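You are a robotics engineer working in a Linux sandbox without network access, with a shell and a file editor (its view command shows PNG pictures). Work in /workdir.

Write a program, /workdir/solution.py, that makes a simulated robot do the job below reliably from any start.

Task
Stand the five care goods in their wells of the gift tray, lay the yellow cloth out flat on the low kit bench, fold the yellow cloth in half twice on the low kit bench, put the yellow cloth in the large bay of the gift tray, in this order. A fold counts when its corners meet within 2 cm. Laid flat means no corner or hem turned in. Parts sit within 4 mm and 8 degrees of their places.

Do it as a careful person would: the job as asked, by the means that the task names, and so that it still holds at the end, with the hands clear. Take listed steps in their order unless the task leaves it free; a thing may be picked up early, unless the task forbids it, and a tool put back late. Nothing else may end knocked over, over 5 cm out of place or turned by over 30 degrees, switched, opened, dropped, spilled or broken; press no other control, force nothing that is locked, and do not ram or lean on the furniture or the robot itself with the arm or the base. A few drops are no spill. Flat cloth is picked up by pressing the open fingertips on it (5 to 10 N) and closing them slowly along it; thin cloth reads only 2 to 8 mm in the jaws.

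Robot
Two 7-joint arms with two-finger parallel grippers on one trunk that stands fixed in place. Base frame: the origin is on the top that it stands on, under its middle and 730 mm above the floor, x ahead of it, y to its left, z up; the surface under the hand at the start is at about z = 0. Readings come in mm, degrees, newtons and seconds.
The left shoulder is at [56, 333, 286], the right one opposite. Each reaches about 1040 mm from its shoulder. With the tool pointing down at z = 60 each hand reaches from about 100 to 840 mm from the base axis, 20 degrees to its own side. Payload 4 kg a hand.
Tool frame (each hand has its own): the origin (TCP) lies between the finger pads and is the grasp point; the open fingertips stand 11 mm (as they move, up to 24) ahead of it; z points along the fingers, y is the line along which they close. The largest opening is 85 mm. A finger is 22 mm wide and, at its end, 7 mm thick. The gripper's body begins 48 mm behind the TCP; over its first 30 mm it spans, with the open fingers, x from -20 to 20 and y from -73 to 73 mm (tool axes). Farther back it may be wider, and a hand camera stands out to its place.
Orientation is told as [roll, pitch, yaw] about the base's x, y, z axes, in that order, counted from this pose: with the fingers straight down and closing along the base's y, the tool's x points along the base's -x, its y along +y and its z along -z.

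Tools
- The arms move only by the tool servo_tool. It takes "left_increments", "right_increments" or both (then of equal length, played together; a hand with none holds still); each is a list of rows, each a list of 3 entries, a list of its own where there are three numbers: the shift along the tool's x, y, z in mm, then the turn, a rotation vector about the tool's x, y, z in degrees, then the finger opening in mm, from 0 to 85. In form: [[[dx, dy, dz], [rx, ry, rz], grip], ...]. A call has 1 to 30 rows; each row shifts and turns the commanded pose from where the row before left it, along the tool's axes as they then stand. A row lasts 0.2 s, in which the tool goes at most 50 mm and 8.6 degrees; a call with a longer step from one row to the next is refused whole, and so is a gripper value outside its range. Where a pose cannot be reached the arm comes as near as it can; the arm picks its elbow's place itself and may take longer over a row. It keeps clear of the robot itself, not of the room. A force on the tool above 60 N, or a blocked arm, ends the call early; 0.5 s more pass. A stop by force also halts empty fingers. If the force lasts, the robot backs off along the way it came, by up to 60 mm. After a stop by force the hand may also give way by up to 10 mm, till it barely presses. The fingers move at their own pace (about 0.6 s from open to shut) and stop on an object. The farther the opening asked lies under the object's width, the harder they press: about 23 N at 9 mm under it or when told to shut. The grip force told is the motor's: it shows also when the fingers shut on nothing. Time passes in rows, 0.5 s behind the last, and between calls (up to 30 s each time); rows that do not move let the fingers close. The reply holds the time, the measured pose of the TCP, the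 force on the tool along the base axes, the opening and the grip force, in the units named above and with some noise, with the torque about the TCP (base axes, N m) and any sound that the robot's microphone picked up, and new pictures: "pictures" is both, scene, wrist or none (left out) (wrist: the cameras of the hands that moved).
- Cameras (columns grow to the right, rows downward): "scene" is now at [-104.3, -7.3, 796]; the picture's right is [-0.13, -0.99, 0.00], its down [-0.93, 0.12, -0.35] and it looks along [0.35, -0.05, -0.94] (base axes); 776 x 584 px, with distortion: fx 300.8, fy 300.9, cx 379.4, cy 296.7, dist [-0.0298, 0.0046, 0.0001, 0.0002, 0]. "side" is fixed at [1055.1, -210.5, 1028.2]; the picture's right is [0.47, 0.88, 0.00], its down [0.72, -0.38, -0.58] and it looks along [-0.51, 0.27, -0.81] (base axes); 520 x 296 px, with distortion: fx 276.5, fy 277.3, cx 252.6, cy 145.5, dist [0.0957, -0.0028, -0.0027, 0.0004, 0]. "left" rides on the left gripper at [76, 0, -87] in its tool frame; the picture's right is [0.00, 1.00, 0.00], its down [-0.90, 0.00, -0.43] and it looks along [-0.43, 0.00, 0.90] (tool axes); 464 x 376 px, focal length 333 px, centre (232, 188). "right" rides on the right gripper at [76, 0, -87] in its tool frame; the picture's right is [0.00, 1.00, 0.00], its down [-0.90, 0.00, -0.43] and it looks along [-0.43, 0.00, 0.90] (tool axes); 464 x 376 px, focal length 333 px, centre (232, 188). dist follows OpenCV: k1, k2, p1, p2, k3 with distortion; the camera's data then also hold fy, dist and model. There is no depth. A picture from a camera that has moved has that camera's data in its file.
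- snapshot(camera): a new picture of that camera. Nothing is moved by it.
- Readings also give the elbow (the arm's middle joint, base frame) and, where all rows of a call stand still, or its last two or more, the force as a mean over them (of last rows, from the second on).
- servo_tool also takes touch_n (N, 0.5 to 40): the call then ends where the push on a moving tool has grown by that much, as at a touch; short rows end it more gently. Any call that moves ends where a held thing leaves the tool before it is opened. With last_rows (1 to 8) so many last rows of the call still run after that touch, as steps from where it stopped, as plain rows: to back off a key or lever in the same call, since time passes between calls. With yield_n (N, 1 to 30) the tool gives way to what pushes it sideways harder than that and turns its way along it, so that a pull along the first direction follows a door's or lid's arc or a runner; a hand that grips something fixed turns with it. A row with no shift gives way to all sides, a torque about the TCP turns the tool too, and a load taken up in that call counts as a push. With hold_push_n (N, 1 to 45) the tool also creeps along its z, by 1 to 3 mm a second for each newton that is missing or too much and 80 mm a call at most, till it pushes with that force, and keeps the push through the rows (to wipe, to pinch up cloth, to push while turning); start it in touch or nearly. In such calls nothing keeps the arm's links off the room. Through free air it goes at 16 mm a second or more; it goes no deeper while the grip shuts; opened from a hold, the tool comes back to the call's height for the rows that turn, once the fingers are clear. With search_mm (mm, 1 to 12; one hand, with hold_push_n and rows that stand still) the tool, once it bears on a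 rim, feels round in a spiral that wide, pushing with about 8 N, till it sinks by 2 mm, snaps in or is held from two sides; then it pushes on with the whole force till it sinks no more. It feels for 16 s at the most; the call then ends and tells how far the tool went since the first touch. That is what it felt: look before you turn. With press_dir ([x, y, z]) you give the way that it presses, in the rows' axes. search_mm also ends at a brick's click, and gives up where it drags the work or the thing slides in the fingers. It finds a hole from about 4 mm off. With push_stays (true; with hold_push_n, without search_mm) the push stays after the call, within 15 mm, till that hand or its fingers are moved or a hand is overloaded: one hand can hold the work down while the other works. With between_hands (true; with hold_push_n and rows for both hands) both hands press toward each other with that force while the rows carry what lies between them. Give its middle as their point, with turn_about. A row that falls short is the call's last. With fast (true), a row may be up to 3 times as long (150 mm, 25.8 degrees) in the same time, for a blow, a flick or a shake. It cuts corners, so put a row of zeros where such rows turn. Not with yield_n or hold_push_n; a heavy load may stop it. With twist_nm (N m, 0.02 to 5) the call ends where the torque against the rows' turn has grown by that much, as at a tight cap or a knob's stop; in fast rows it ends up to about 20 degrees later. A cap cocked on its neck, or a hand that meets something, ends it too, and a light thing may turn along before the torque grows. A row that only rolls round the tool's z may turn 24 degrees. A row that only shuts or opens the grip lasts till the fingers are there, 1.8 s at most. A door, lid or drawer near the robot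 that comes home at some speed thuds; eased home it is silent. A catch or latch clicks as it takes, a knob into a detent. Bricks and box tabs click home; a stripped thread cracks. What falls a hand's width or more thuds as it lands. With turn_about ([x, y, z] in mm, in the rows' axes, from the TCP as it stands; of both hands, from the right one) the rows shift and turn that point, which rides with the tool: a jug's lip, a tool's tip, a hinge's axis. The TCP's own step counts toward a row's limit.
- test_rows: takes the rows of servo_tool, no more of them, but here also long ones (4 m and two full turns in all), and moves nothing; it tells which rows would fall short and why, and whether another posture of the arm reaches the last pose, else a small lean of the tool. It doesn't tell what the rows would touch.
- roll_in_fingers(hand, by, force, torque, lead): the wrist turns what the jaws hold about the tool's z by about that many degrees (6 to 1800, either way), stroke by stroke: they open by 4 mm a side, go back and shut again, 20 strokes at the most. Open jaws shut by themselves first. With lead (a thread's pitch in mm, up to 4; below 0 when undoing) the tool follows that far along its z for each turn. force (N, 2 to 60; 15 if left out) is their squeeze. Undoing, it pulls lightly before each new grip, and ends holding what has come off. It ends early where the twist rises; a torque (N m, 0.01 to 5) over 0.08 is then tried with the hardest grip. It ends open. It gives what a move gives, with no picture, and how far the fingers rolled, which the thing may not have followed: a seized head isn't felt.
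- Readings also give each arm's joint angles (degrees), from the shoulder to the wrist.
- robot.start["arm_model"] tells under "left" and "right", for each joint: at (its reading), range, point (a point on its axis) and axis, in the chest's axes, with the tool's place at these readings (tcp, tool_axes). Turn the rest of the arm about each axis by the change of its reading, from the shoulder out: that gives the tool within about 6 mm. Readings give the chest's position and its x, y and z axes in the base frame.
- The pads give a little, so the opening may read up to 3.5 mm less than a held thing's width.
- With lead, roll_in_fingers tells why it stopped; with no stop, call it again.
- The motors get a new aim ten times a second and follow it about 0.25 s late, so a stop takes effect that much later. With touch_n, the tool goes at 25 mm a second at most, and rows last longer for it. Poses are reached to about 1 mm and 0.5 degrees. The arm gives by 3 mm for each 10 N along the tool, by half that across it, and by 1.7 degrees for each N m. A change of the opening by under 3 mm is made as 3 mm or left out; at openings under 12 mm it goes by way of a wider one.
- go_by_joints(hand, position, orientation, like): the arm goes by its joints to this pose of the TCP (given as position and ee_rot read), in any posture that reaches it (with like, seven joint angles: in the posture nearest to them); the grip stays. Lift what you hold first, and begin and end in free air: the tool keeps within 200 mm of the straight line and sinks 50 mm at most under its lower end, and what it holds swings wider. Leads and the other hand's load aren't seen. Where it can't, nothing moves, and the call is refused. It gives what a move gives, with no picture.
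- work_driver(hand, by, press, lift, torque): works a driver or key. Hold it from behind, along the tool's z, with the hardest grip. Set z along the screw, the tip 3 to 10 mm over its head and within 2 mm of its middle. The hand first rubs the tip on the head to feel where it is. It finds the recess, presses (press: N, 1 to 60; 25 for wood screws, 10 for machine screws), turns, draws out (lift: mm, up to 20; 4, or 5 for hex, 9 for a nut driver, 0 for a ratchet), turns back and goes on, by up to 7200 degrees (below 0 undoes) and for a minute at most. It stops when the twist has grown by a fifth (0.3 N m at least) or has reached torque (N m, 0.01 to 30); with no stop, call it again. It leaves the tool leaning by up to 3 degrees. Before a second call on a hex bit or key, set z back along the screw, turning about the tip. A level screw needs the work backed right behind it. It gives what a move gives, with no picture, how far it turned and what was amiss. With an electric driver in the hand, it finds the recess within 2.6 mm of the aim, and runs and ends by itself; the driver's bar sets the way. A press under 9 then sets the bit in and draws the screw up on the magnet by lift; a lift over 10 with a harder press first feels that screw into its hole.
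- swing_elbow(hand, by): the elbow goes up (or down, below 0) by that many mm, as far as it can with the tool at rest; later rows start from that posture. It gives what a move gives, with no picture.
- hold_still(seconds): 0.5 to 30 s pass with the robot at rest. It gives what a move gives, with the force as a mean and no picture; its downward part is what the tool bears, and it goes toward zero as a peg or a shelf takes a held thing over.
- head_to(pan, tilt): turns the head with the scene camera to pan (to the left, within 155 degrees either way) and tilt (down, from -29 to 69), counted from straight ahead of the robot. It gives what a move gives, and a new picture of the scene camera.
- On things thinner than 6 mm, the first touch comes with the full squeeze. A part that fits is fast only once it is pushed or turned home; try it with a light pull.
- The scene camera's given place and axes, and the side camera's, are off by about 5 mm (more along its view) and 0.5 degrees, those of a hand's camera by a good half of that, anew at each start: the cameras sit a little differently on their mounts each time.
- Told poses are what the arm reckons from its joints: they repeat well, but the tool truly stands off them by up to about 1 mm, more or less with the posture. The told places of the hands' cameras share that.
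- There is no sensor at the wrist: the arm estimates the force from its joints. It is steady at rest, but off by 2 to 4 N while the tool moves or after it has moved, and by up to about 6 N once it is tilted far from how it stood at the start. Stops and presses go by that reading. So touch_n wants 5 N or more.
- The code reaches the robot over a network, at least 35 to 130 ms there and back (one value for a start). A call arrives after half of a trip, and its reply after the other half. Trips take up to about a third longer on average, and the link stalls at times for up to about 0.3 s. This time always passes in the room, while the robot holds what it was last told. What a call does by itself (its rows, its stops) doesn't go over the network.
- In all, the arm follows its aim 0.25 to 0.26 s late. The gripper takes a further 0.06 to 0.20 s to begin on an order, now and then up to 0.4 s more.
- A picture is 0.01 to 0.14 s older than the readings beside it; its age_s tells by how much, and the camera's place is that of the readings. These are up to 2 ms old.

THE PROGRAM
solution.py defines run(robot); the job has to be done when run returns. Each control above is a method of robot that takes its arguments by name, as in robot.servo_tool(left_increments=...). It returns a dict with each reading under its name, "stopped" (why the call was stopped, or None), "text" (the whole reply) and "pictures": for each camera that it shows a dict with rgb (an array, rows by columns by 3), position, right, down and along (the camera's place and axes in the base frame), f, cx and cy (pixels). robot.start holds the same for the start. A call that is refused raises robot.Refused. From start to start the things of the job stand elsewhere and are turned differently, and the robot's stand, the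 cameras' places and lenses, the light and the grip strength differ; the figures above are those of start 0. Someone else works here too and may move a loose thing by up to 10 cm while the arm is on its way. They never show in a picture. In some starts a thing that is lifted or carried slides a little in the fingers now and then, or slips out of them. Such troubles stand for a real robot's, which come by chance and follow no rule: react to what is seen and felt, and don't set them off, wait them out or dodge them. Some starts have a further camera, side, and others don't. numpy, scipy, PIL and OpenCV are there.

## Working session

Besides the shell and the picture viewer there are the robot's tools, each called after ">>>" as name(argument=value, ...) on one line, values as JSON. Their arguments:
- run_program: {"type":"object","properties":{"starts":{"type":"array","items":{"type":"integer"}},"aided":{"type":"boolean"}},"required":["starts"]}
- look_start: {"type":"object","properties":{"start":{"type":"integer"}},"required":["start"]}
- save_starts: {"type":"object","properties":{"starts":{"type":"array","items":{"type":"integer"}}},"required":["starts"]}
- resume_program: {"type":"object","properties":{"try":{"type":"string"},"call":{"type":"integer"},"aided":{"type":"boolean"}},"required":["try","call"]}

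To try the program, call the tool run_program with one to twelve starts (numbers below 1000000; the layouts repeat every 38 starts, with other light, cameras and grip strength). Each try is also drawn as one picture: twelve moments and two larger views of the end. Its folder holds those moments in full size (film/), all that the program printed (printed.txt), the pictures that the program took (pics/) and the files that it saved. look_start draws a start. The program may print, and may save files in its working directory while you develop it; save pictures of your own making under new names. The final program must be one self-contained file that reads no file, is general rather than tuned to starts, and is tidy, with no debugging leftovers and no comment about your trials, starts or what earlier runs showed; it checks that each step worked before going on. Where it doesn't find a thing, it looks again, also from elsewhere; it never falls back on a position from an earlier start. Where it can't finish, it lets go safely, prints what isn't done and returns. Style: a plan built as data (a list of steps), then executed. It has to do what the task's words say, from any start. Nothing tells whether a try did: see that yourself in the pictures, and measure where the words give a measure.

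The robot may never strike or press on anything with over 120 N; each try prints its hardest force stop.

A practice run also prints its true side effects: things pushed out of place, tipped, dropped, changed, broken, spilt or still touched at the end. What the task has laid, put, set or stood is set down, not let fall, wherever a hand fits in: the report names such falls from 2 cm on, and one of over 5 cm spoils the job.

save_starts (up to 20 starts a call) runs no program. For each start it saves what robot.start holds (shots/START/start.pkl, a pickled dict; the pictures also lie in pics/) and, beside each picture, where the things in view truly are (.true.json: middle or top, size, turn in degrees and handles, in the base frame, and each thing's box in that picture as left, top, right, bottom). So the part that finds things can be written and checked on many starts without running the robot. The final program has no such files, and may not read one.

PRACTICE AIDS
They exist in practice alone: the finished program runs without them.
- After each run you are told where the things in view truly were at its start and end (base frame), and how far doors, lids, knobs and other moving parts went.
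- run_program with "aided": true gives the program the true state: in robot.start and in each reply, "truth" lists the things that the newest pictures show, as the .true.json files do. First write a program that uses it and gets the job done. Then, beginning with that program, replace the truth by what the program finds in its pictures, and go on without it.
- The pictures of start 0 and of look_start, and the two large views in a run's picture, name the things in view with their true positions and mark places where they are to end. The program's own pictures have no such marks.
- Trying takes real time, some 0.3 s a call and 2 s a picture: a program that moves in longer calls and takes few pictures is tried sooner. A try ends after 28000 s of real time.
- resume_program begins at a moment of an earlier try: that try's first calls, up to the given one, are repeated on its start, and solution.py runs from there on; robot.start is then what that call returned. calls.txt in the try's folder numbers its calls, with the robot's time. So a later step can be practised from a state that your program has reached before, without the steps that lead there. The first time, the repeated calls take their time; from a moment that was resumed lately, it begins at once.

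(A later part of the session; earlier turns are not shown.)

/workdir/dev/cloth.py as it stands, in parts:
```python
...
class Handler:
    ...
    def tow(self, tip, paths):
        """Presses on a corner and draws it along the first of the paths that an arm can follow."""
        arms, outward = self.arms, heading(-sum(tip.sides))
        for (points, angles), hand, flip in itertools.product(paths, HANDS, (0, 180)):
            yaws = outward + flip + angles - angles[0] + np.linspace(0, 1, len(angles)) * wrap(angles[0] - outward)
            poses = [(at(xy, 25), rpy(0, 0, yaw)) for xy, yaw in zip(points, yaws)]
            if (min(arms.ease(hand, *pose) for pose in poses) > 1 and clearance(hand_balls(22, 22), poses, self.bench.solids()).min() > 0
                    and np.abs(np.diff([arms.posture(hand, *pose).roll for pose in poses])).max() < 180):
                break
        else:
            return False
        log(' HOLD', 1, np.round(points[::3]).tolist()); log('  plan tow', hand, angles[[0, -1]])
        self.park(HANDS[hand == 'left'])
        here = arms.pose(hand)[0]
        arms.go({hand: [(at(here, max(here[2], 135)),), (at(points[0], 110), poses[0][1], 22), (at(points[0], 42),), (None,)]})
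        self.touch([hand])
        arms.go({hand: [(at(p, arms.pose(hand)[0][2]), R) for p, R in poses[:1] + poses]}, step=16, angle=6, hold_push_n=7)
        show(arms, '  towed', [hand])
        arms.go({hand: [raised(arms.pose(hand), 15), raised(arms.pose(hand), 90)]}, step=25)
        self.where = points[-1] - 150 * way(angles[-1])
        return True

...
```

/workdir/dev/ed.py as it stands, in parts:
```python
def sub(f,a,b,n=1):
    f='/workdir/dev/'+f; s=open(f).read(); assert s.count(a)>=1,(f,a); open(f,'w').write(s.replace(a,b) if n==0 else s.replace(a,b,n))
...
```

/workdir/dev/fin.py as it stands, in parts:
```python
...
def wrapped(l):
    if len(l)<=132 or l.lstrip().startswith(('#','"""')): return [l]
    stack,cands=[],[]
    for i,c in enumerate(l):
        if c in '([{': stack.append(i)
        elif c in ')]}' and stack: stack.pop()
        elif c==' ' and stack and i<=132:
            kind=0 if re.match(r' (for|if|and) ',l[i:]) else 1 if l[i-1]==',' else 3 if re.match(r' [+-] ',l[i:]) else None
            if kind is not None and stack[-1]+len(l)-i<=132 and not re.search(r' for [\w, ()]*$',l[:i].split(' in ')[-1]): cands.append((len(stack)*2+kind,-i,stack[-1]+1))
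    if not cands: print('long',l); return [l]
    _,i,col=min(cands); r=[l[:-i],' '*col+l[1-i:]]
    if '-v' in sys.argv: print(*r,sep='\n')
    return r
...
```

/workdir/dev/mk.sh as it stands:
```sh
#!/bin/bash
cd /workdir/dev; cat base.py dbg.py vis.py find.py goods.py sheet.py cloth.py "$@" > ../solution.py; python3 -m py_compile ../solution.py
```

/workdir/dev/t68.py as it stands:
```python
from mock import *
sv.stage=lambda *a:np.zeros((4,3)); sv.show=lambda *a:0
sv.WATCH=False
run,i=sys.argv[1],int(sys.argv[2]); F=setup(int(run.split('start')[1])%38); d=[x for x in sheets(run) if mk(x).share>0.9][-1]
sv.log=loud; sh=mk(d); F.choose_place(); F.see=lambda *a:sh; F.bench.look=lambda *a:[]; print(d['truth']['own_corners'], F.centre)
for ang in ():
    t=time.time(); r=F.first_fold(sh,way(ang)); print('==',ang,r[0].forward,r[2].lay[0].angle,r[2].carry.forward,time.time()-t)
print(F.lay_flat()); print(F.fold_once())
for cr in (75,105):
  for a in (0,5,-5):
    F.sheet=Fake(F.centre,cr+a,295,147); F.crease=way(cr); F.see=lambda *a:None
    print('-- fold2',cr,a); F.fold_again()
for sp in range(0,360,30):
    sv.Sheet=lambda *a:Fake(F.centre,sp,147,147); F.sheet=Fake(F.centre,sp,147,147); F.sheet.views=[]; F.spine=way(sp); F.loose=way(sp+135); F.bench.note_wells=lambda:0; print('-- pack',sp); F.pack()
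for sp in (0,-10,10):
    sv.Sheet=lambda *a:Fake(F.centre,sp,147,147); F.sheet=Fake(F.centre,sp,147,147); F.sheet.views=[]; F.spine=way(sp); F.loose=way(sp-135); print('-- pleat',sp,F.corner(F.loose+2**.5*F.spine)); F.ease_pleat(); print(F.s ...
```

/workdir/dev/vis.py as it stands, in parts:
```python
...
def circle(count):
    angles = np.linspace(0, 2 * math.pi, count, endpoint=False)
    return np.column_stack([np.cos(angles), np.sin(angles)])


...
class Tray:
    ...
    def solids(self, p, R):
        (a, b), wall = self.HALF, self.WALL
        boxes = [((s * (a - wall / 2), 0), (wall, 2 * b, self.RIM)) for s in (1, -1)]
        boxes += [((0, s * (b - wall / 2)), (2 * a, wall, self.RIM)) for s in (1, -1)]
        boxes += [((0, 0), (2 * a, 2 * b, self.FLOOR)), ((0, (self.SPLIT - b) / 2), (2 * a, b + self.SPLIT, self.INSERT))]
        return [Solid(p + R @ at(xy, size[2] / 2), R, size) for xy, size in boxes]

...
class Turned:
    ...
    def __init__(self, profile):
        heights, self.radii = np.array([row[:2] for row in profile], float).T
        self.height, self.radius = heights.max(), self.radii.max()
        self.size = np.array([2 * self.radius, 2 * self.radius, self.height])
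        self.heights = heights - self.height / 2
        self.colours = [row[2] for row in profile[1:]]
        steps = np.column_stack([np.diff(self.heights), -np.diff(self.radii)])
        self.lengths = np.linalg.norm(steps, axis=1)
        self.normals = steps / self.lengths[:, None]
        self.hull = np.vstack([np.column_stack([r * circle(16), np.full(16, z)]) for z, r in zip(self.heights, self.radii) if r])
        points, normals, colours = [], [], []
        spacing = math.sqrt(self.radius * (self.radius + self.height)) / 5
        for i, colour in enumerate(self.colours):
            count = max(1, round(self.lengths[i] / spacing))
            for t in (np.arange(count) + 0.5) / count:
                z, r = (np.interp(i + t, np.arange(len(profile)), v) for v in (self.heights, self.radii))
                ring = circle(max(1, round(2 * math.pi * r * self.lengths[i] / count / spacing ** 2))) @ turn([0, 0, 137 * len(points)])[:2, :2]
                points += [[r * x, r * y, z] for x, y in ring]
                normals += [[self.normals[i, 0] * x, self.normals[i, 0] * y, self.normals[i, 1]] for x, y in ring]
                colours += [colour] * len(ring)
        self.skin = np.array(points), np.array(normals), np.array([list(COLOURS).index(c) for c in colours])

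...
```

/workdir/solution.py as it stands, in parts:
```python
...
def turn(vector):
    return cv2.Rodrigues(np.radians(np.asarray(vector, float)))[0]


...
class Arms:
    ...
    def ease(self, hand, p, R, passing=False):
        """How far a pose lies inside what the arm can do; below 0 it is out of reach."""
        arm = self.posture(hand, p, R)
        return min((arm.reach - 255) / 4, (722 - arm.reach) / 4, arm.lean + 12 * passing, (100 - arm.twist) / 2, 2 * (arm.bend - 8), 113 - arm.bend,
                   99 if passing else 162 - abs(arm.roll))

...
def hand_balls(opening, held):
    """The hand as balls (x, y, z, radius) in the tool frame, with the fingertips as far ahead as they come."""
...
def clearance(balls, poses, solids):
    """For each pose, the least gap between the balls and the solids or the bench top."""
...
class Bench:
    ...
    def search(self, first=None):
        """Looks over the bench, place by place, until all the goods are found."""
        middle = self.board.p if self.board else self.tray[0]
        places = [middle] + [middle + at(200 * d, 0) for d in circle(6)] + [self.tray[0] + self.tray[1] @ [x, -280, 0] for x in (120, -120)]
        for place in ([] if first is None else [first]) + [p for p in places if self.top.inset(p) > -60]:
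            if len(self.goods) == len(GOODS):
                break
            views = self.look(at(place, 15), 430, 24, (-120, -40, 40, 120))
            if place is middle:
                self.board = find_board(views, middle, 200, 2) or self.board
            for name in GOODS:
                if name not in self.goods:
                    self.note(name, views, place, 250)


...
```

```bash
cd /workdir/dev; export OMP_NUM_THREADS=1; sed -i 's/132/136/g; s/(for|if|and) /(for|if(?!.* else )|and) /' fin.py; cat > e1.py <<'E'
from ed import *
sub('cloth.py',"""            if (min(arms.ease(hand, *pose) for pose in poses) > 1 and clearance(hand_balls(22, 22), poses, self.bench.solids()).min() > 0
""","""            if (min(arms.ease(hand, *pose) for pose in poses) > 1
                    and clearance(hand_balls(22, 22), poses, self.bench.solids()).min() > 0
""")
sub('vis.py',"spacing ** 2))) @ turn([0, 0, 137 * len(points)])[:2, :2]","spacing ** 2)))\n                ring = ring @ turn([0, 0, 137 * len(points)])[:2, :2]")
sub('goods.py',"for d in circle(6)] + [self.tray[0]","for d in circle(6)]\n        places += [self.tray[0]")
E
python3 e1.py; ./mk.sh main.py; python3 t68.py 040_start77 2 2>&1 | tail -2; python3 fin.py ../solution.py; python3 -c "
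import sys; sys.path.insert(0,'/workdir'); import solution"; cp ../solution.py final_043.py; tail -52 ../solution.py
```

```text
  plan ['left'] 10 10 0.0
[0.98480775 0.17364818] [-0.57357644 -0.81915204]
LEFT log(         c = np.log(level + 4) + 0.22 * (level / 255) ** 4
LEFT log(         fit = cv2.filter2D(counts, -1, np.log(1 + 30 * usual), borderType=cv2.BORDER_CONSTANT) - (grid ** 2).sum(-1) / 0.2 ** 2
LEFT log(         grain = np.log(view.rgb[..., :2].sum(-1) + 8)
unused def run
undefined set()
1987 lines; longest 136 over 130: 21
# ---------------------------------------------------------------- the job

# If a step fails, the job goes back to the step named as its fallback; with none it goes on, and with GIVE_UP it ends.
Step = namedtuple('Step', 'name action fallback')
GIVE_UP = 'give up'
PATIENCE = 1400


def plan_job(bench, packer, folder):
    flat = 'lay the cloth out flat'
    return [Step('find the tray', bench.survey, GIVE_UP),
            Step('stand the goods in their wells', packer.fill_wells, None),
            Step('find room for the cloth', folder.choose_place, None),
            Step(flat, folder.lay_flat, flat),
            Step('fold the cloth once', folder.fold_once, flat),
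            Step('fold the cloth a second time', folder.fold_again, flat),
            Step('put the cloth in the large bay', folder.pack, flat),
            Step('see that the goods still stand in their wells', packer.check_wells, None)]


def attempt(action, robot):
    try:
        return bool(action())
    except (robot.Refused, ArithmeticError, ValueError, IndexError, KeyError, cv2.error) as trouble:
        print('Interrupted:', trouble)
        return False


def run(robot):
    arms = Arms(robot)
    bench = Bench(arms)
    folder = Folder(arms, bench)
    plan = plan_job(bench, Packer(arms, bench), folder)
    names, done, index = [step.name for step in plan], set(), 0
    while index < len(plan):
        step = plan[index]
        worked = attempt(step.action, robot)
        print(f"{arms.now['clock']:.0f} s: {step.name}: {'done' if worked else 'failed'}")
        if worked:
            done.add(step.name)
        else:
            attempt(folder.clear_hands, robot)
        if worked or not step.fallback:
            index += 1
        elif step.fallback == GIVE_UP or arms.now['clock'] > PATIENCE:
            break
        else:
            index = names.index(step.fallback)
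            done.difference_update(names[index:])
    attempt(folder.clear_hands, robot)
    left = [name for name in names if name not in done]
    print('Not done: ' + '; '.join(left) + '.' if left else 'The job is done.')
```

>>> run_program(starts=[1000,1003,1006,1009,1012,1015,1018,1021,1024,1027,1030,1033])

```text
start 1000: the program ran to its end; ended at 637 s after 213 calls; force stops 0; side effects: none; picture: runs/043_start1000/film.png
truly, at the start (base frame, mm): tin of table wax middle [432.0, 716.0, 19.0], turned -56.0 degrees; small oil bottle middle [610.0, 517.0, 17.0], turned 52.0 degrees; turned wax dauber middle [476.0, 548.0, 36.0], turned 41.0 degrees; blue filler stick middle [361.0, 605.0, 33.0], turned -56.0 degrees; red rubbing block middle [487.0, 647.0, 24.0], turned 53.0 degrees; yellow cloth middle [653.0, 378.0, 21.0], its own corners [[686.0, 463.0, 1.0], [594.0, 410.0, 1.0], [607.0, 312.0, 4.0], [775.0, 390.0, 4.0]], 28% lying open; low kit bench top [304.0, 92.0, 0.0], turned -135.0 degrees; large bay of the gift tray top [297.0, 396.0, 6.0], turned -135.0 degrees; care goods board middle [437.0, 580.0, 10.0], turned -131.0 degrees; gift tray middle [322.0, 371.0, 13.0], turned -135.0 degrees
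truly, at the end (base frame, mm): tin of table wax middle [443.0, 344.0, 19.0], turned -56.0 degrees; small oil bottle middle [408.0, 310.0, 48.0], turned 129.0 degrees; turned wax dauber middle [380.0, 284.0, 33.0], turned -125.0 degrees; blue filler stick middle [360.0, 263.0, 30.0], turned 27.0 degrees; red rubbing block middle [341.0, 243.0, 21.0], turned 45.0 degrees; yellow cloth middle [301.0, 392.0, 9.0], its own corners [[304.0, 292.0, 7.0], [301.0, 297.0, 8.0], [294.0, 292.0, 10.0], [297.0, 295.0, 14.0]], 27% lying open; low kit bench top [304.0, 92.0, 0.0], turned -135.0 degrees; large bay of the gift tray top [299.0, 395.0, 6.0], turned -135.0 degrees; care goods board middle [437.0, 580.0, 10.0], turned -131.0 degrees; gift tray middle [323.0, 370.0, 13.0], turned -135.0 degrees; rough oak board middle [42.0, -651.0, 61.0], turned 45.0 degrees
26 s: find the tray: done
332 s: stand the goods in their wells: done
332 s: find room for the cloth: done
409 s: lay the cloth out flat: done
464 s: fold the cloth once: done
531 s: fold the cloth a second time: done
623 s: put the cloth in the large bay: done
632 s: see that the goods still stand in their wells: done
The job is done.

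start 1003: the program ran to its end; ended at 1597 s after 567 calls; force stops 0; side effects: none; picture: runs/043_start1003/film.png
truly, at the start (base frame, mm): tin of table wax middle [450.0, 503.0, 22.0], turned -156.0 degrees; small oil bottle middle [507.0, 532.0, 51.0], turned -77.0 degrees; turned wax dauber middle [394.0, 655.0, 36.0], turned -141.0 degrees; blue filler stick middle [432.0, 622.0, 33.0], turned 32.0 degrees; red rubbing block middle [432.0, 722.0, 15.0], turned 96.0 degrees; yellow cloth middle [614.0, 405.0, 19.0], its own corners [[649.0, 495.0, 1.0], [559.0, 439.0, 1.0], [562.0, 308.0, 1.0], [724.0, 398.0, 1.0]], 32% lying open; low kit bench top [304.0, 92.0, 0.0], turned -135.0 degrees; large bay of the gift tray top [297.0, 396.0, 6.0], turned -135.0 degrees; gift tray middle [322.0, 371.0, 13.0], turned -135.0 degrees; care goods board middle [467.0, 581.0, 10.0], turned -156.0 degrees
truly, at the end (base frame, mm): tin of table wax middle [441.0, 346.0, 19.0], turned -108.0 degrees; small oil bottle middle [408.0, 312.0, 48.0], turned 122.0 degrees; turned wax dauber middle [380.0, 285.0, 33.0], turned -59.0 degrees; blue filler stick middle [359.0, 265.0, 30.0], turned 136.0 degrees; red rubbing block middle [338.0, 245.0, 21.0], turned -135.0 degrees; yellow cloth middle [380.0, -60.0, 2.0], its own corners [[205.0, 47.0, 1.0], [278.0, -234.0, 2.0], [552.0, -162.0, 2.0], [489.0, 114.0, 1.0]], 97% lying open; low kit bench top [304.0, 92.0, 0.0], turned -135.0 degrees; large bay of the gift tray top [299.0, 397.0, 6.0], turned -136.0 degrees; care goods board middle [467.0, 581.0, 10.0], turned -156.0 degrees; gift tray middle [323.0, 372.0, 13.0], turned -136.0 degrees; rough oak board middle [42.0, -651.0, 61.0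], turned 45.0 degrees
26 s: find the tray: done
288 s: stand the goods in their wells: done
288 s: find room for the cloth: done
460 s: lay the cloth out flat: done
517 s: fold the cloth once: done
600 s: fold the cloth a second time: failed
789 s: lay the cloth out flat: done
841 s: fold the cloth once: done
1012 s: fold the cloth a second time: failed
1590 s: lay the cloth out flat: failed
Not done: lay the cloth out flat; fold the cloth once; fold the cloth a second time; put the cloth in the large bay; see that the goods still stand in their wells.

start 1006: the program ran to its end; ended at 671 s after 220 calls; force stops 0; side effects: none; picture: runs/043_start1006/film.png
truly, at the start (base frame, mm): tin of table wax middle [356.0, 506.0, 22.0], turned -70.0 degrees; small oil bottle middle [468.0, 477.0, 51.0], turned -133.0 degrees; turned wax dauber middle [399.0, 696.0, 27.0], turned 34.0 degrees; blue filler stick middle [303.0, 555.0, 33.0], turned 111.0 degrees; red rubbing block middle [472.0, 636.0, 13.0], turned 28.0 degrees; yellow cloth middle [571.0, 375.0, 17.0], its own corners [[619.0, 469.0, 3.0], [521.0, 399.0, 1.0], [512.0, 270.0, 1.0], [685.0, 384.0, 5.0]], 32% lying open; low kit bench top [269.0, 57.0, 0.0], turned -135.0 degrees; large bay of the gift tray top [262.0, 361.0, 6.0], turned -135.0 degrees; care goods board middle [400.0, 548.0, 10.0], turned -135.0 degrees; gift tray middle [286.0, 336.0, 13.0], turned -135.0 degrees
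truly, at the end (base frame, mm): tin of table wax middle [406.0, 311.0, 19.0], turned 135.0 degrees; small oil bottle middle [372.0, 277.0, 48.0], turned -14.0 degrees; turned wax dauber middle [345.0, 249.0, 33.0], turned -5.0 degrees; blue filler stick middle [324.0, 228.0, 30.0], turned -115.0 degrees; red rubbing block middle [305.0, 208.0, 21.0], turned -135.0 degrees; yellow cloth middle [265.0, 362.0, 9.0], its own corners [[264.0, 261.0, 7.0], [257.0, 262.0, 8.0], [263.0, 262.0, 8.0], [268.0, 267.0, 7.0]], 26% lying open; low kit bench top [269.0, 57.0, 0.0], turned -135.0 degrees; large bay of the gift tray top [263.0, 359.0, 6.0], turned -135.0 degrees; care goods board middle [400.0, 548.0, 10.0], turned -135.0 degrees; gift tray middle [287.0, 334.0, 13.0], turned -135.0 degrees; rough oak board middle [7.0, -686.0, 61.0], turned 45.0 degrees
26 s: find the tray: done
309 s: stand the goods in their wells: done
309 s: find room for the cloth: done
408 s: lay the cloth out flat: done
468 s: fold the cloth once: done
550 s: fold the cloth a second time: done
648 s: put the cloth in the large bay: done
665 s: see that the goods still stand in their wells: done
The job is done.

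start 1009: the program ran to its end; ended at 664 s after 219 calls; force stops 0; side effects: none; picture: runs/043_start1009/film.png
truly, at the start (base frame, mm): tin of table wax middle [507.0, 641.0, 22.0], turned 86.0 degrees; small oil bottle middle [571.0, 512.0, 17.0], turned 45.0 degrees; turned wax dauber middle [375.0, 633.0, 36.0], turned -3.0 degrees; blue filler stick middle [317.0, 565.0, 24.0], turned 107.0 degrees; red rubbing block middle [432.0, 687.0, 24.0], turned -125.0 degrees; yellow cloth middle [663.0, 376.0, 17.0], its own corners [[725.0, 435.0, 1.0], [621.0, 420.0, 1.0], [577.0, 309.0, 16.0], [774.0, 363.0, 6.0]], 32% lying open; low kit bench top [304.0, 92.0, 0.0], turned -135.0 degrees; large bay of the gift tray top [297.0, 396.0, 6.0], turned -135.0 degrees; care goods board middle [435.0, 608.0, 10.0], turned -137.0 degrees; gift tray middle [322.0, 371.0, 13.0], turned -135.0 degrees
truly, at the end (base frame, mm): tin of table wax middle [442.0, 347.0, 19.0], turned 91.0 degrees; small oil bottle middle [407.0, 312.0, 48.0], turned -122.0 degrees; turned wax dauber middle [379.0, 285.0, 33.0], turned 17.0 degrees; blue filler stick middle [359.0, 264.0, 30.0], turned 124.0 degrees; red rubbing block middle [339.0, 245.0, 21.0], turned 44.0 degrees; yellow cloth middle [300.0, 397.0, 10.0], its own corners [[292.0, 298.0, 8.0], [295.0, 304.0, 11.0], [306.0, 297.0, 7.0], [300.0, 299.0, 8.0]], 26% lying open; low kit bench top [304.0, 92.0, 0.0], turned -135.0 degrees; large bay of the gift tray top [297.0, 396.0, 6.0], turned -135.0 degrees; care goods board middle [435.0, 608.0, 10.0], turned -137.0 degrees; gift tray middle [322.0, 371.0, 13.0], turned -135.0 degrees; rough oak board middle [42.0, -651.0, 61.0], turned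 45.0 degrees
26 s: find the tray: done
322 s: stand the goods in their wells: done
322 s: find room for the cloth: done
400 s: lay the cloth out flat: done
457 s: fold the cloth once: done
534 s: fold the cloth a second time: done
651 s: put the cloth in the large bay: done
660 s: see that the goods still stand in their wells: done
The job is done.

start 1012: the program ran to its end; ended at 1975 s after 738 calls; force stops 0; side effects: none; picture: runs/043_start1012/film.png
truly, at the start (base frame, mm): tin of table wax middle [398.0, 649.0, 22.0], turned 69.0 degrees; small oil bottle middle [421.0, 482.0, 51.0], turned -3.0 degrees; turned wax dauber middle [414.0, 566.0, 36.0], turned -175.0 degrees; blue filler stick middle [482.0, 592.0, 33.0], turned -171.0 degrees; red rubbing block middle [498.0, 635.0, 24.0], turned -131.0 degrees; yellow cloth middle [656.0, 394.0, 15.0], its own corners [[699.0, 459.0, 1.0], [602.0, 414.0, 1.0], [599.0, 297.0, 3.0], [750.0, 394.0, 2.0]], 31% lying open; low kit bench top [304.0, 92.0, 0.0], turned -135.0 degrees; large bay of the gift tray top [297.0, 396.0, 6.0], turned -135.0 degrees; care goods board middle [448.0, 574.0, 10.0], turned -137.0 degrees; gift tray middle [322.0, 371.0, 13.0], turned -135.0 degrees
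truly, at the end (base frame, mm): tin of table wax middle [443.0, 346.0, 19.0], turned 3.0 degrees; small oil bottle middle [408.0, 312.0, 48.0], turned 123.0 degrees; turned wax dauber middle [380.0, 285.0, 33.0], turned -48.0 degrees; blue filler stick middle [360.0, 265.0, 30.0], turned -29.0 degrees; red rubbing block middle [340.0, 245.0, 21.0], turned 44.0 degrees; yellow cloth middle [385.0, -71.0, 3.0], its own corners [[560.0, -178.0, 2.0], [484.0, 97.0, 1.0], [206.0, 27.0, 1.0], [315.0, -190.0, 20.0]], 86% lying open; low kit bench top [304.0, 92.0, 0.0], turned -135.0 degrees; large bay of the gift tray top [300.0, 396.0, 6.0], turned -135.0 degrees; care goods board middle [448.0, 574.0, 10.0], turned -137.0 degrees; gift tray middle [325.0, 371.0, 13.0], turned -135.0 degrees; rough oak board middle [42.0, -651.0, 61.0], turned 45.0 degrees
25 s: find the tray: done
271 s: stand the goods in their wells: done
271 s: find room for the cloth: done
813 s: lay the cloth out flat: failed
1382 s: lay the cloth out flat: failed
1967 s: lay the cloth out flat: failed
Not done: lay the cloth out flat; fold the cloth once; fold the cloth a second time; put the cloth in the large bay; see that the goods still stand in their wells.

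start 1015: the program ran to its end; ended at 693 s after 236 calls; force stops 0; side effects: none; picture: runs/043_start1015/film.png
truly, at the start (base frame, mm): tin of table wax middle [529.0, 521.0, 22.0], turned -87.0 degrees; small oil bottle middle [528.0, 631.0, 51.0], turned -2.0 degrees; turned wax dauber middle [417.0, 602.0, 36.0], turned -83.0 degrees; blue filler stick middle [435.0, 446.0, 24.0], turned 33.0 degrees; red rubbing block middle [339.0, 589.0, 22.0], turned -144.0 degrees; yellow cloth middle [635.0, 387.0, 16.0], its own corners [[717.0, 461.0, 2.0], [594.0, 429.0, 1.0], [609.0, 365.0, 39.0], [749.0, 369.0, 4.0]], 32% lying open; low kit bench top [304.0, 92.0, 0.0], turned -135.0 degrees; large bay of the gift tray top [297.0, 396.0, 6.0], turned -135.0 degrees; care goods board middle [467.0, 579.0, 10.0], turned -127.0 degrees; gift tray middle [322.0, 371.0, 13.0], turned -135.0 degrees
truly, at the end (base frame, mm): tin of table wax middle [441.0, 347.0, 19.0], turned -27.0 degrees; small oil bottle middle [405.0, 313.0, 48.0], turned -59.0 degrees; turned wax dauber middle [379.0, 285.0, 33.0], turned -5.0 degrees; blue filler stick middle [358.0, 265.0, 30.0], turned -166.0 degrees; red rubbing block middle [339.0, 245.0, 21.0], turned 45.0 degrees; yellow cloth middle [301.0, 395.0, 9.0], its own corners [[312.0, 299.0, 12.0], [300.0, 301.0, 7.0], [298.0, 293.0, 7.0], [297.0, 297.0, 8.0]], 27% lying open; low kit bench top [304.0, 92.0, 0.0], turned -135.0 degrees; large bay of the gift tray top [297.0, 396.0, 6.0], turned -135.0 degrees; care goods board middle [467.0, 579.0, 10.0], turned -127.0 degrees; gift tray middle [322.0, 371.0, 13.0], turned -135.0 degrees; rough oak board middle [42.0, -651.0, 61.0],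 turned 45.0 degrees
25 s: find the tray: done
262 s: stand the goods in their wells: done
262 s: find room for the cloth: done
358 s: lay the cloth out flat: done
417 s: fold the cloth once: done
587 s: fold the cloth a second time: done
680 s: put the cloth in the large bay: done
688 s: see that the goods still stand in their wells: done
The job is done.

start 1018: the program ran to its end; ended at 655 s after 222 calls; force stops 0; side effects: none; picture: runs/043_start1018/film.png
truly, at the start (base frame, mm): tin of table wax middle [452.0, 464.0, 22.0], turned 153.0 degrees; small oil bottle middle [571.0, 590.0, 42.0], turned -30.0 degrees; turned wax dauber middle [392.0, 604.0, 36.0], turned -70.0 degrees; blue filler stick middle [494.0, 670.0, 24.0], turned 117.0 degrees; red rubbing block middle [296.0, 617.0, 13.0], turned -17.0 degrees; yellow cloth middle [667.0, 394.0, 18.0], its own corners [[714.0, 469.0, 1.0], [629.0, 400.0, 1.0], [611.0, 295.0, 1.0], [769.0, 431.0, 3.0]], 31% lying open; low kit bench top [304.0, 92.0, 0.0], turned -135.0 degrees; large bay of the gift tray top [297.0, 396.0, 6.0], turned -135.0 degrees; care goods board middle [435.0, 570.0, 10.0], turned -134.0 degrees; gift tray middle [322.0, 371.0, 13.0], turned -135.0 degrees
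truly, at the end (base frame, mm): tin of table wax middle [442.0, 347.0, 19.0], turned 162.0 degrees; small oil bottle middle [406.0, 312.0, 48.0], turned 32.0 degrees; turned wax dauber middle [380.0, 284.0, 33.0], turned 18.0 degrees; blue filler stick middle [358.0, 264.0, 30.0], turned -46.0 degrees; red rubbing block middle [339.0, 244.0, 21.0], turned 45.0 degrees; yellow cloth middle [298.0, 397.0, 9.0], its own corners [[299.0, 297.0, 7.0], [296.0, 300.0, 8.0], [295.0, 296.0, 9.0], [294.0, 305.0, 11.0]], 27% lying open; low kit bench top [304.0, 92.0, 0.0], turned -135.0 degrees; large bay of the gift tray top [297.0, 395.0, 6.0], turned -135.0 degrees; care goods board middle [435.0, 570.0, 10.0], turned -134.0 degrees; gift tray middle [322.0, 371.0, 13.0], turned -135.0 degrees; rough oak board middle [42.0, -651.0, 61.0], turned 45.0 degrees
26 s: find the tray: done
305 s: stand the goods in their wells: done
305 s: find room for the cloth: done
428 s: lay the cloth out flat: done
478 s: fold the cloth once: done
548 s: fold the cloth a second time: done
642 s: put the cloth in the large bay: done
650 s: see that the goods still stand in their wells: done
The job is done.

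start 1021: the program ran to its end; ended at 609 s after 208 calls; force stops 0; side effects: none; picture: runs/043_start1021/film.png
truly, at the start (base frame, mm): tin of table wax middle [443.0, 465.0, 22.0], turned 4.0 degrees; small oil bottle middle [494.0, 552.0, 51.0], turned 147.0 degrees; turned wax dauber middle [465.0, 610.0, 36.0], turned -124.0 degrees; blue filler stick middle [352.0, 525.0, 24.0], turned 72.0 degrees; red rubbing block middle [353.0, 629.0, 24.0], turned 144.0 degrees; yellow cloth middle [654.0, 421.0, 18.0], its own corners [[702.0, 498.0, 1.0], [583.0, 478.0, 1.0], [654.0, 258.0, 12.0], [752.0, 401.0, 3.0]], 32% lying open; low kit bench top [304.0, 92.0, 0.0], turned -135.0 degrees; large bay of the gift tray top [297.0, 396.0, 6.0], turned -135.0 degrees; care goods board middle [435.0, 583.0, 10.0], turned -135.0 degrees; gift tray middle [322.0, 371.0, 13.0], turned -135.0 degrees
truly, at the end (base frame, mm): tin of table wax middle [441.0, 347.0, 19.0], turned 168.0 degrees; small oil bottle middle [406.0, 313.0, 48.0], turned 1.0 degrees; turned wax dauber middle [379.0, 285.0, 33.0], turned 98.0 degrees; blue filler stick middle [358.0, 264.0, 30.0], turned 81.0 degrees; red rubbing block middle [339.0, 245.0, 21.0], turned 45.0 degrees; yellow cloth middle [305.0, 394.0, 9.0], its own corners [[317.0, 296.0, 7.0], [306.0, 299.0, 7.0], [305.0, 293.0, 9.0], [305.0, 295.0, 11.0]], 27% lying open; low kit bench top [304.0, 92.0, 0.0], turned -135.0 degrees; large bay of the gift tray top [297.0, 396.0, 6.0], turned -135.0 degrees; care goods board middle [435.0, 583.0, 10.0], turned -135.0 degrees; gift tray middle [322.0, 371.0, 13.0], turned -135.0 degrees; rough oak board middle [42.0, -651.0, 61.0], turned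 45.0 degrees
26 s: find the tray: done
260 s: stand the goods in their wells: done
260 s: find room for the cloth: done
386 s: lay the cloth out flat: done
436 s: fold the cloth once: done
506 s: fold the cloth a second time: done
596 s: put the cloth in the large bay: done
604 s: see that the goods still stand in their wells: done
The job is done.

start 1024: the program ran to its end; ended at 714 s after 252 calls; force stops 0; side effects: none; picture: runs/043_start1024/film.png
truly, at the start (base frame, mm): tin of table wax middle [478.0, 473.0, 22.0], turned -58.0 degrees; small oil bottle middle [530.0, 584.0, 51.0], turned 105.0 degrees; turned wax dauber middle [476.0, 742.0, 14.0], turned -47.0 degrees; blue filler stick middle [411.0, 620.0, 33.0], turned 8.0 degrees; red rubbing block middle [501.0, 658.0, 20.0], turned -28.0 degrees; yellow cloth middle [676.0, 370.0, 16.0], its own corners [[749.0, 432.0, 15.0], [631.0, 427.0, 1.0], [630.0, 357.0, 42.0], [788.0, 354.0, 5.0]], 26% lying open; low kit bench top [304.0, 92.0, 0.0], turned -135.0 degrees; large bay of the gift tray top [297.0, 396.0, 6.0], turned -135.0 degrees; care goods board middle [443.0, 567.0, 10.0], turned -133.0 degrees; gift tray middle [322.0, 371.0, 13.0], turned -135.0 degrees
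truly, at the end (base frame, mm): tin of table wax middle [441.0, 346.0, 19.0], turned -25.0 degrees; small oil bottle middle [407.0, 312.0, 48.0], turned 153.0 degrees; turned wax dauber middle [379.0, 285.0, 33.0], turned 146.0 degrees; blue filler stick middle [358.0, 264.0, 30.0], turned 50.0 degrees; red rubbing block middle [339.0, 243.0, 21.0], turned 46.0 degrees; yellow cloth middle [298.0, 397.0, 9.0], its own corners [[304.0, 301.0, 7.0], [292.0, 301.0, 8.0], [293.0, 296.0, 9.0], [295.0, 298.0, 12.0]], 27% lying open; low kit bench top [304.0, 92.0, 0.0], turned -135.0 degrees; large bay of the gift tray top [297.0, 395.0, 6.0], turned -135.0 degrees; care goods board middle [443.0, 567.0, 10.0], turned -133.0 degrees; gift tray middle [322.0, 370.0, 13.0], turned -135.0 degrees; rough oak board middle [42.0, -651.0, 61.0], turned 45.0 degrees
25 s: find the tray: done
316 s: stand the goods in their wells: done
316 s: find room for the cloth: done
447 s: lay the cloth out flat: done
502 s: fold the cloth once: done
607 s: fold the cloth a second time: done
695 s: put the cloth in the large bay: done
704 s: see that the goods still stand in their wells: done
The job is done.

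start 1027: the program ran to its end; ended at 658 s after 230 calls; force stops 0; side effects: none; picture: runs/043_start1027/film.png
truly, at the start (base frame, mm): tin of table wax middle [405.0, 518.0, 22.0], turned 150.0 degrees; small oil bottle middle [474.0, 485.0, 51.0], turned -55.0 degrees; turned wax dauber middle [431.0, 633.0, 36.0], turned 42.0 degrees; blue filler stick middle [470.0, 543.0, 33.0], turned -91.0 degrees; red rubbing block middle [508.0, 645.0, 24.0], turned 53.0 degrees; yellow cloth middle [692.0, 358.0, 19.0], its own corners [[736.0, 421.0, 1.0], [627.0, 388.0, 1.0], [632.0, 293.0, 18.0], [782.0, 366.0, 2.0]], 26% lying open; low kit bench top [304.0, 92.0, 0.0], turned -135.0 degrees; large bay of the gift tray top [297.0, 396.0, 6.0], turned -135.0 degrees; care goods board middle [449.0, 588.0, 10.0], turned -139.0 degrees; gift tray middle [322.0, 371.0, 13.0], turned -135.0 degrees
truly, at the end (base frame, mm): tin of table wax middle [443.0, 346.0, 19.0], turned -142.0 degrees; small oil bottle middle [408.0, 312.0, 48.0], turned 90.0 degrees; turned wax dauber middle [380.0, 285.0, 33.0], turned -31.0 degrees; blue filler stick middle [360.0, 263.0, 30.0], turned 138.0 degrees; red rubbing block middle [340.0, 243.0, 21.0], turned -135.0 degrees; yellow cloth middle [300.0, 397.0, 10.0], its own corners [[296.0, 296.0, 8.0], [294.0, 303.0, 11.0], [302.0, 300.0, 7.0], [291.0, 300.0, 7.0]], 26% lying open; low kit bench top [304.0, 92.0, 0.0], turned -135.0 degrees; large bay of the gift tray top [298.0, 395.0, 6.0], turned -135.0 degrees; care goods board middle [449.0, 588.0, 10.0], turned -139.0 degrees; gift tray middle [323.0, 370.0, 13.0], turned -135.0 degrees; rough oak board middle [42.0, -651.0, 61.0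], turned 45.0 degrees
25 s: find the tray: done
252 s: stand the goods in their wells: done
252 s: find room for the cloth: done
405 s: lay the cloth out flat: done
464 s: fold the cloth once: done
535 s: fold the cloth a second time: done
645 s: put the cloth in the large bay: done
654 s: see that the goods still stand in their wells: done
The job is done.

start 1030: the program ran to its end; ended at 748 s after 256 calls; force stops 0; side effects: none; picture: runs/043_start1030/film.png
truly, at the start (base frame, mm): tin of table wax middle [521.0, 518.0, 22.0], turned -85.0 degrees; small oil bottle middle [634.0, 542.0, 17.0], turned 55.0 degrees; turned wax dauber middle [427.0, 557.0, 36.0], turned 104.0 degrees; blue filler stick middle [534.0, 602.0, 33.0], turned -49.0 degrees; red rubbing block middle [369.0, 680.0, 15.0], turned 131.0 degrees; yellow cloth middle [648.0, 393.0, 16.0], its own corners [[703.0, 460.0, 4.0], [588.0, 440.0, 1.0], [579.0, 315.0, 14.0], [731.0, 379.0, 2.0]], 28% lying open; low kit bench top [304.0, 92.0, 0.0], turned -135.0 degrees; large bay of the gift tray top [297.0, 396.0, 6.0], turned -135.0 degrees; care goods board middle [471.0, 591.0, 10.0], turned -125.0 degrees; gift tray middle [322.0, 371.0, 13.0], turned -135.0 degrees
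truly, at the end (base frame, mm): tin of table wax middle [444.0, 345.0, 19.0], turned -106.0 degrees; small oil bottle middle [409.0, 310.0, 48.0], turned 140.0 degrees; turned wax dauber middle [381.0, 283.0, 33.0], turned 151.0 degrees; blue filler stick middle [362.0, 262.0, 30.0], turned -104.0 degrees; red rubbing block middle [342.0, 242.0, 21.0], turned 45.0 degrees; yellow cloth middle [300.0, 391.0, 9.0], its own corners [[303.0, 291.0, 7.0], [295.0, 292.0, 8.0], [294.0, 294.0, 11.0], [294.0, 299.0, 17.0]], 27% lying open; low kit bench top [304.0, 92.0, 0.0], turned -135.0 degrees; large bay of the gift tray top [299.0, 393.0, 6.0], turned -135.0 degrees; care goods board middle [471.0, 591.0, 10.0], turned -125.0 degrees; gift tray middle [324.0, 369.0, 13.0], turned -135.0 degrees; rough oak board middle [42.0, -651.0, 61.0], turned 45.0 degrees
25 s: find the tray: done
294 s: stand the goods in their wells: failed
311 s: find room for the cloth: done
428 s: lay the cloth out flat: done
488 s: fold the cloth once: done
558 s: fold the cloth a second time: done
652 s: put the cloth in the large bay: done
745 s: see that the goods still stand in their wells: done
Not done: stand the goods in their wells.

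start 1033: the program ran to its end; ended at 735 s after 259 calls; force stops 0; side effects: none; picture: runs/043_start1033/film.png
truly, at the start (base frame, mm): tin of table wax middle [357.0, 659.0, 20.0], turned 68.0 degrees; small oil bottle middle [588.0, 504.0, 17.0], turned -141.0 degrees; turned wax dauber middle [374.0, 563.0, 36.0], turned -74.0 degrees; blue filler stick middle [428.0, 608.0, 33.0], turned -12.0 degrees; red rubbing block middle [403.0, 728.0, 13.0], turned -44.0 degrees; yellow cloth middle [640.0, 371.0, 17.0], its own corners [[696.0, 443.0, 1.0], [586.0, 406.0, 1.0], [573.0, 276.0, 1.0], [741.0, 364.0, 2.0]], 30% lying open; low kit bench top [304.0, 92.0, 0.0], turned -135.0 degrees; large bay of the gift tray top [297.0, 396.0, 6.0], turned -135.0 degrees; care goods board middle [436.0, 585.0, 10.0], turned -141.0 degrees; gift tray middle [322.0, 371.0, 13.0], turned -135.0 degrees
truly, at the end (base frame, mm): tin of table wax middle [441.0, 346.0, 19.0], turned 167.0 degrees; small oil bottle middle [408.0, 311.0, 48.0], turned -39.0 degrees; turned wax dauber middle [380.0, 283.0, 33.0], turned -82.0 degrees; blue filler stick middle [360.0, 263.0, 30.0], turned 137.0 degrees; red rubbing block middle [340.0, 243.0, 21.0], turned 45.0 degrees; yellow cloth middle [299.0, 394.0, 9.0], its own corners [[299.0, 297.0, 7.0], [293.0, 298.0, 7.0], [295.0, 296.0, 8.0], [293.0, 298.0, 15.0]], 26% lying open; low kit bench top [304.0, 92.0, 0.0], turned -135.0 degrees; large bay of the gift tray top [298.0, 394.0, 6.0], turned -135.0 degrees; care goods board middle [436.0, 585.0, 10.0], turned -141.0 degrees; gift tray middle [323.0, 370.0, 13.0], turned -135.0 degrees; rough oak board middle [42.0, -651.0, 61.0],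 turned 45.0 degrees
25 s: find the tray: done
332 s: stand the goods in their wells: done
332 s: find room for the cloth: done
512 s: lay the cloth out flat: done
566 s: fold the cloth once: done
633 s: fold the cloth a second time: done
722 s: put the cloth in the large bay: done
730 s: see that the goods still stand in their wells: done
The job is done.
```

```bash
cd /workdir; ls; ls runs | tail -20; cat runs/043_start1030/printed.txt; cat runs/043_start1003/printed.txt; cat runs/043_start1012/printed.txt; cat dev/main.py
```

```text
__pycache__
dev
pics
runs
shots
solution.py
start0
042_start168
042_start171
042_start173
042_start174
042_start175
042_start176
042_start178
042_start185
043_start1000
043_start1003
043_start1006
043_start1009
043_start1012
043_start1015
043_start1018
043_start1021
043_start1024
043_start1027
043_start1030
043_start1033
25 s: find the tray: done
294 s: stand the goods in their wells: failed
311 s: find room for the cloth: done
428 s: lay the cloth out flat: done
488 s: fold the cloth once: done
558 s: fold the cloth a second time: done
652 s: put the cloth in the large bay: done
745 s: see that the goods still stand in their wells: done
Not done: stand the goods in their wells.
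26 s: find the tray: done
288 s: stand the goods in their wells: done
288 s: find room for the cloth: done
460 s: lay the cloth out flat: done
517 s: fold the cloth once: done
600 s: fold the cloth a second time: failed
789 s: lay the cloth out flat: done
841 s: fold the cloth once: done
1012 s: fold the cloth a second time: failed
1590 s: lay the cloth out flat: failed
Not done: lay the cloth out flat; fold the cloth once; fold the cloth a second time; put the cloth in the large bay; see that the goods still stand in their wells.
25 s: find the tray: done
271 s: stand the goods in their wells: done
271 s: find room for the cloth: done
813 s: lay the cloth out flat: failed
1382 s: lay the cloth out flat: failed
1967 s: lay the cloth out flat: failed
Not done: lay the cloth out flat; fold the cloth once; fold the cloth a second time; put the cloth in the large bay; see that the goods still stand in their wells.


# ---------------------------------------------------------------- the job

# If a step fails, the job goes back to the step named as its fallback; with none it goes on, and with GIVE_UP it ends.
Step = namedtuple('Step', 'name action fallback')
GIVE_UP = 'give up'
PATIENCE = 1400


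def plan_job(bench, packer, folder):
    flat = 'lay the cloth out flat'
    return [Step('find the tray', bench.survey, GIVE_UP),
            Step('stand the goods in their wells', packer.fill_wells, None),
            Step('find room for the cloth', folder.choose_place, None),
            Step(flat, folder.lay_flat, flat),
            Step('fold the cloth once', folder.fold_once, flat),
            Step('fold the cloth a second time', folder.fold_again, flat),
            Step('put the cloth in the large bay', folder.pack, flat),
            Step('see that the goods still stand in their wells', packer.check_wells, None)]


def attempt(action, robot):
    try:
        return bool(action())
    except (robot.Refused, ArithmeticError, ValueError, IndexError, KeyError, cv2.error) as trouble:
        import traceback; log('TROUBLE', traceback.format_exc())  #DBG
        print('Interrupted:', trouble)
        return False


def run(robot):
    arms = Arms(robot)
    bench = Bench(arms)
    folder = Folder(arms, bench)
    plan = plan_job(bench, Packer(arms, bench), folder)
    names, done, index = [step.name for step in plan], set(), 0
    while index < len(plan):
        step = plan[index]
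        worked = attempt(step.action, robot)
        report(arms, step, worked)  #DBG
        print(f"{arms.now['clock']:.0f} s: {step.name}: {'done' if worked else 'failed'}")
        if worked:
            done.add(step.name)
        else:
            attempt(folder.clear_hands, robot)
        if worked or not step.fallback:
            index += 1
        elif step.fallback == GIVE_UP or arms.now['clock'] > PATIENCE:
            break
        else:
            index = names.index(step.fallback)
            done.difference_update(names[index:])
    attempt(folder.clear_hands, robot)
    left = [name for name in names if name not in done]
    print('Not done: ' + '; '.join(left) + '.' if left else 'The job is done.')
    print(*REPORT)  #DBG
```

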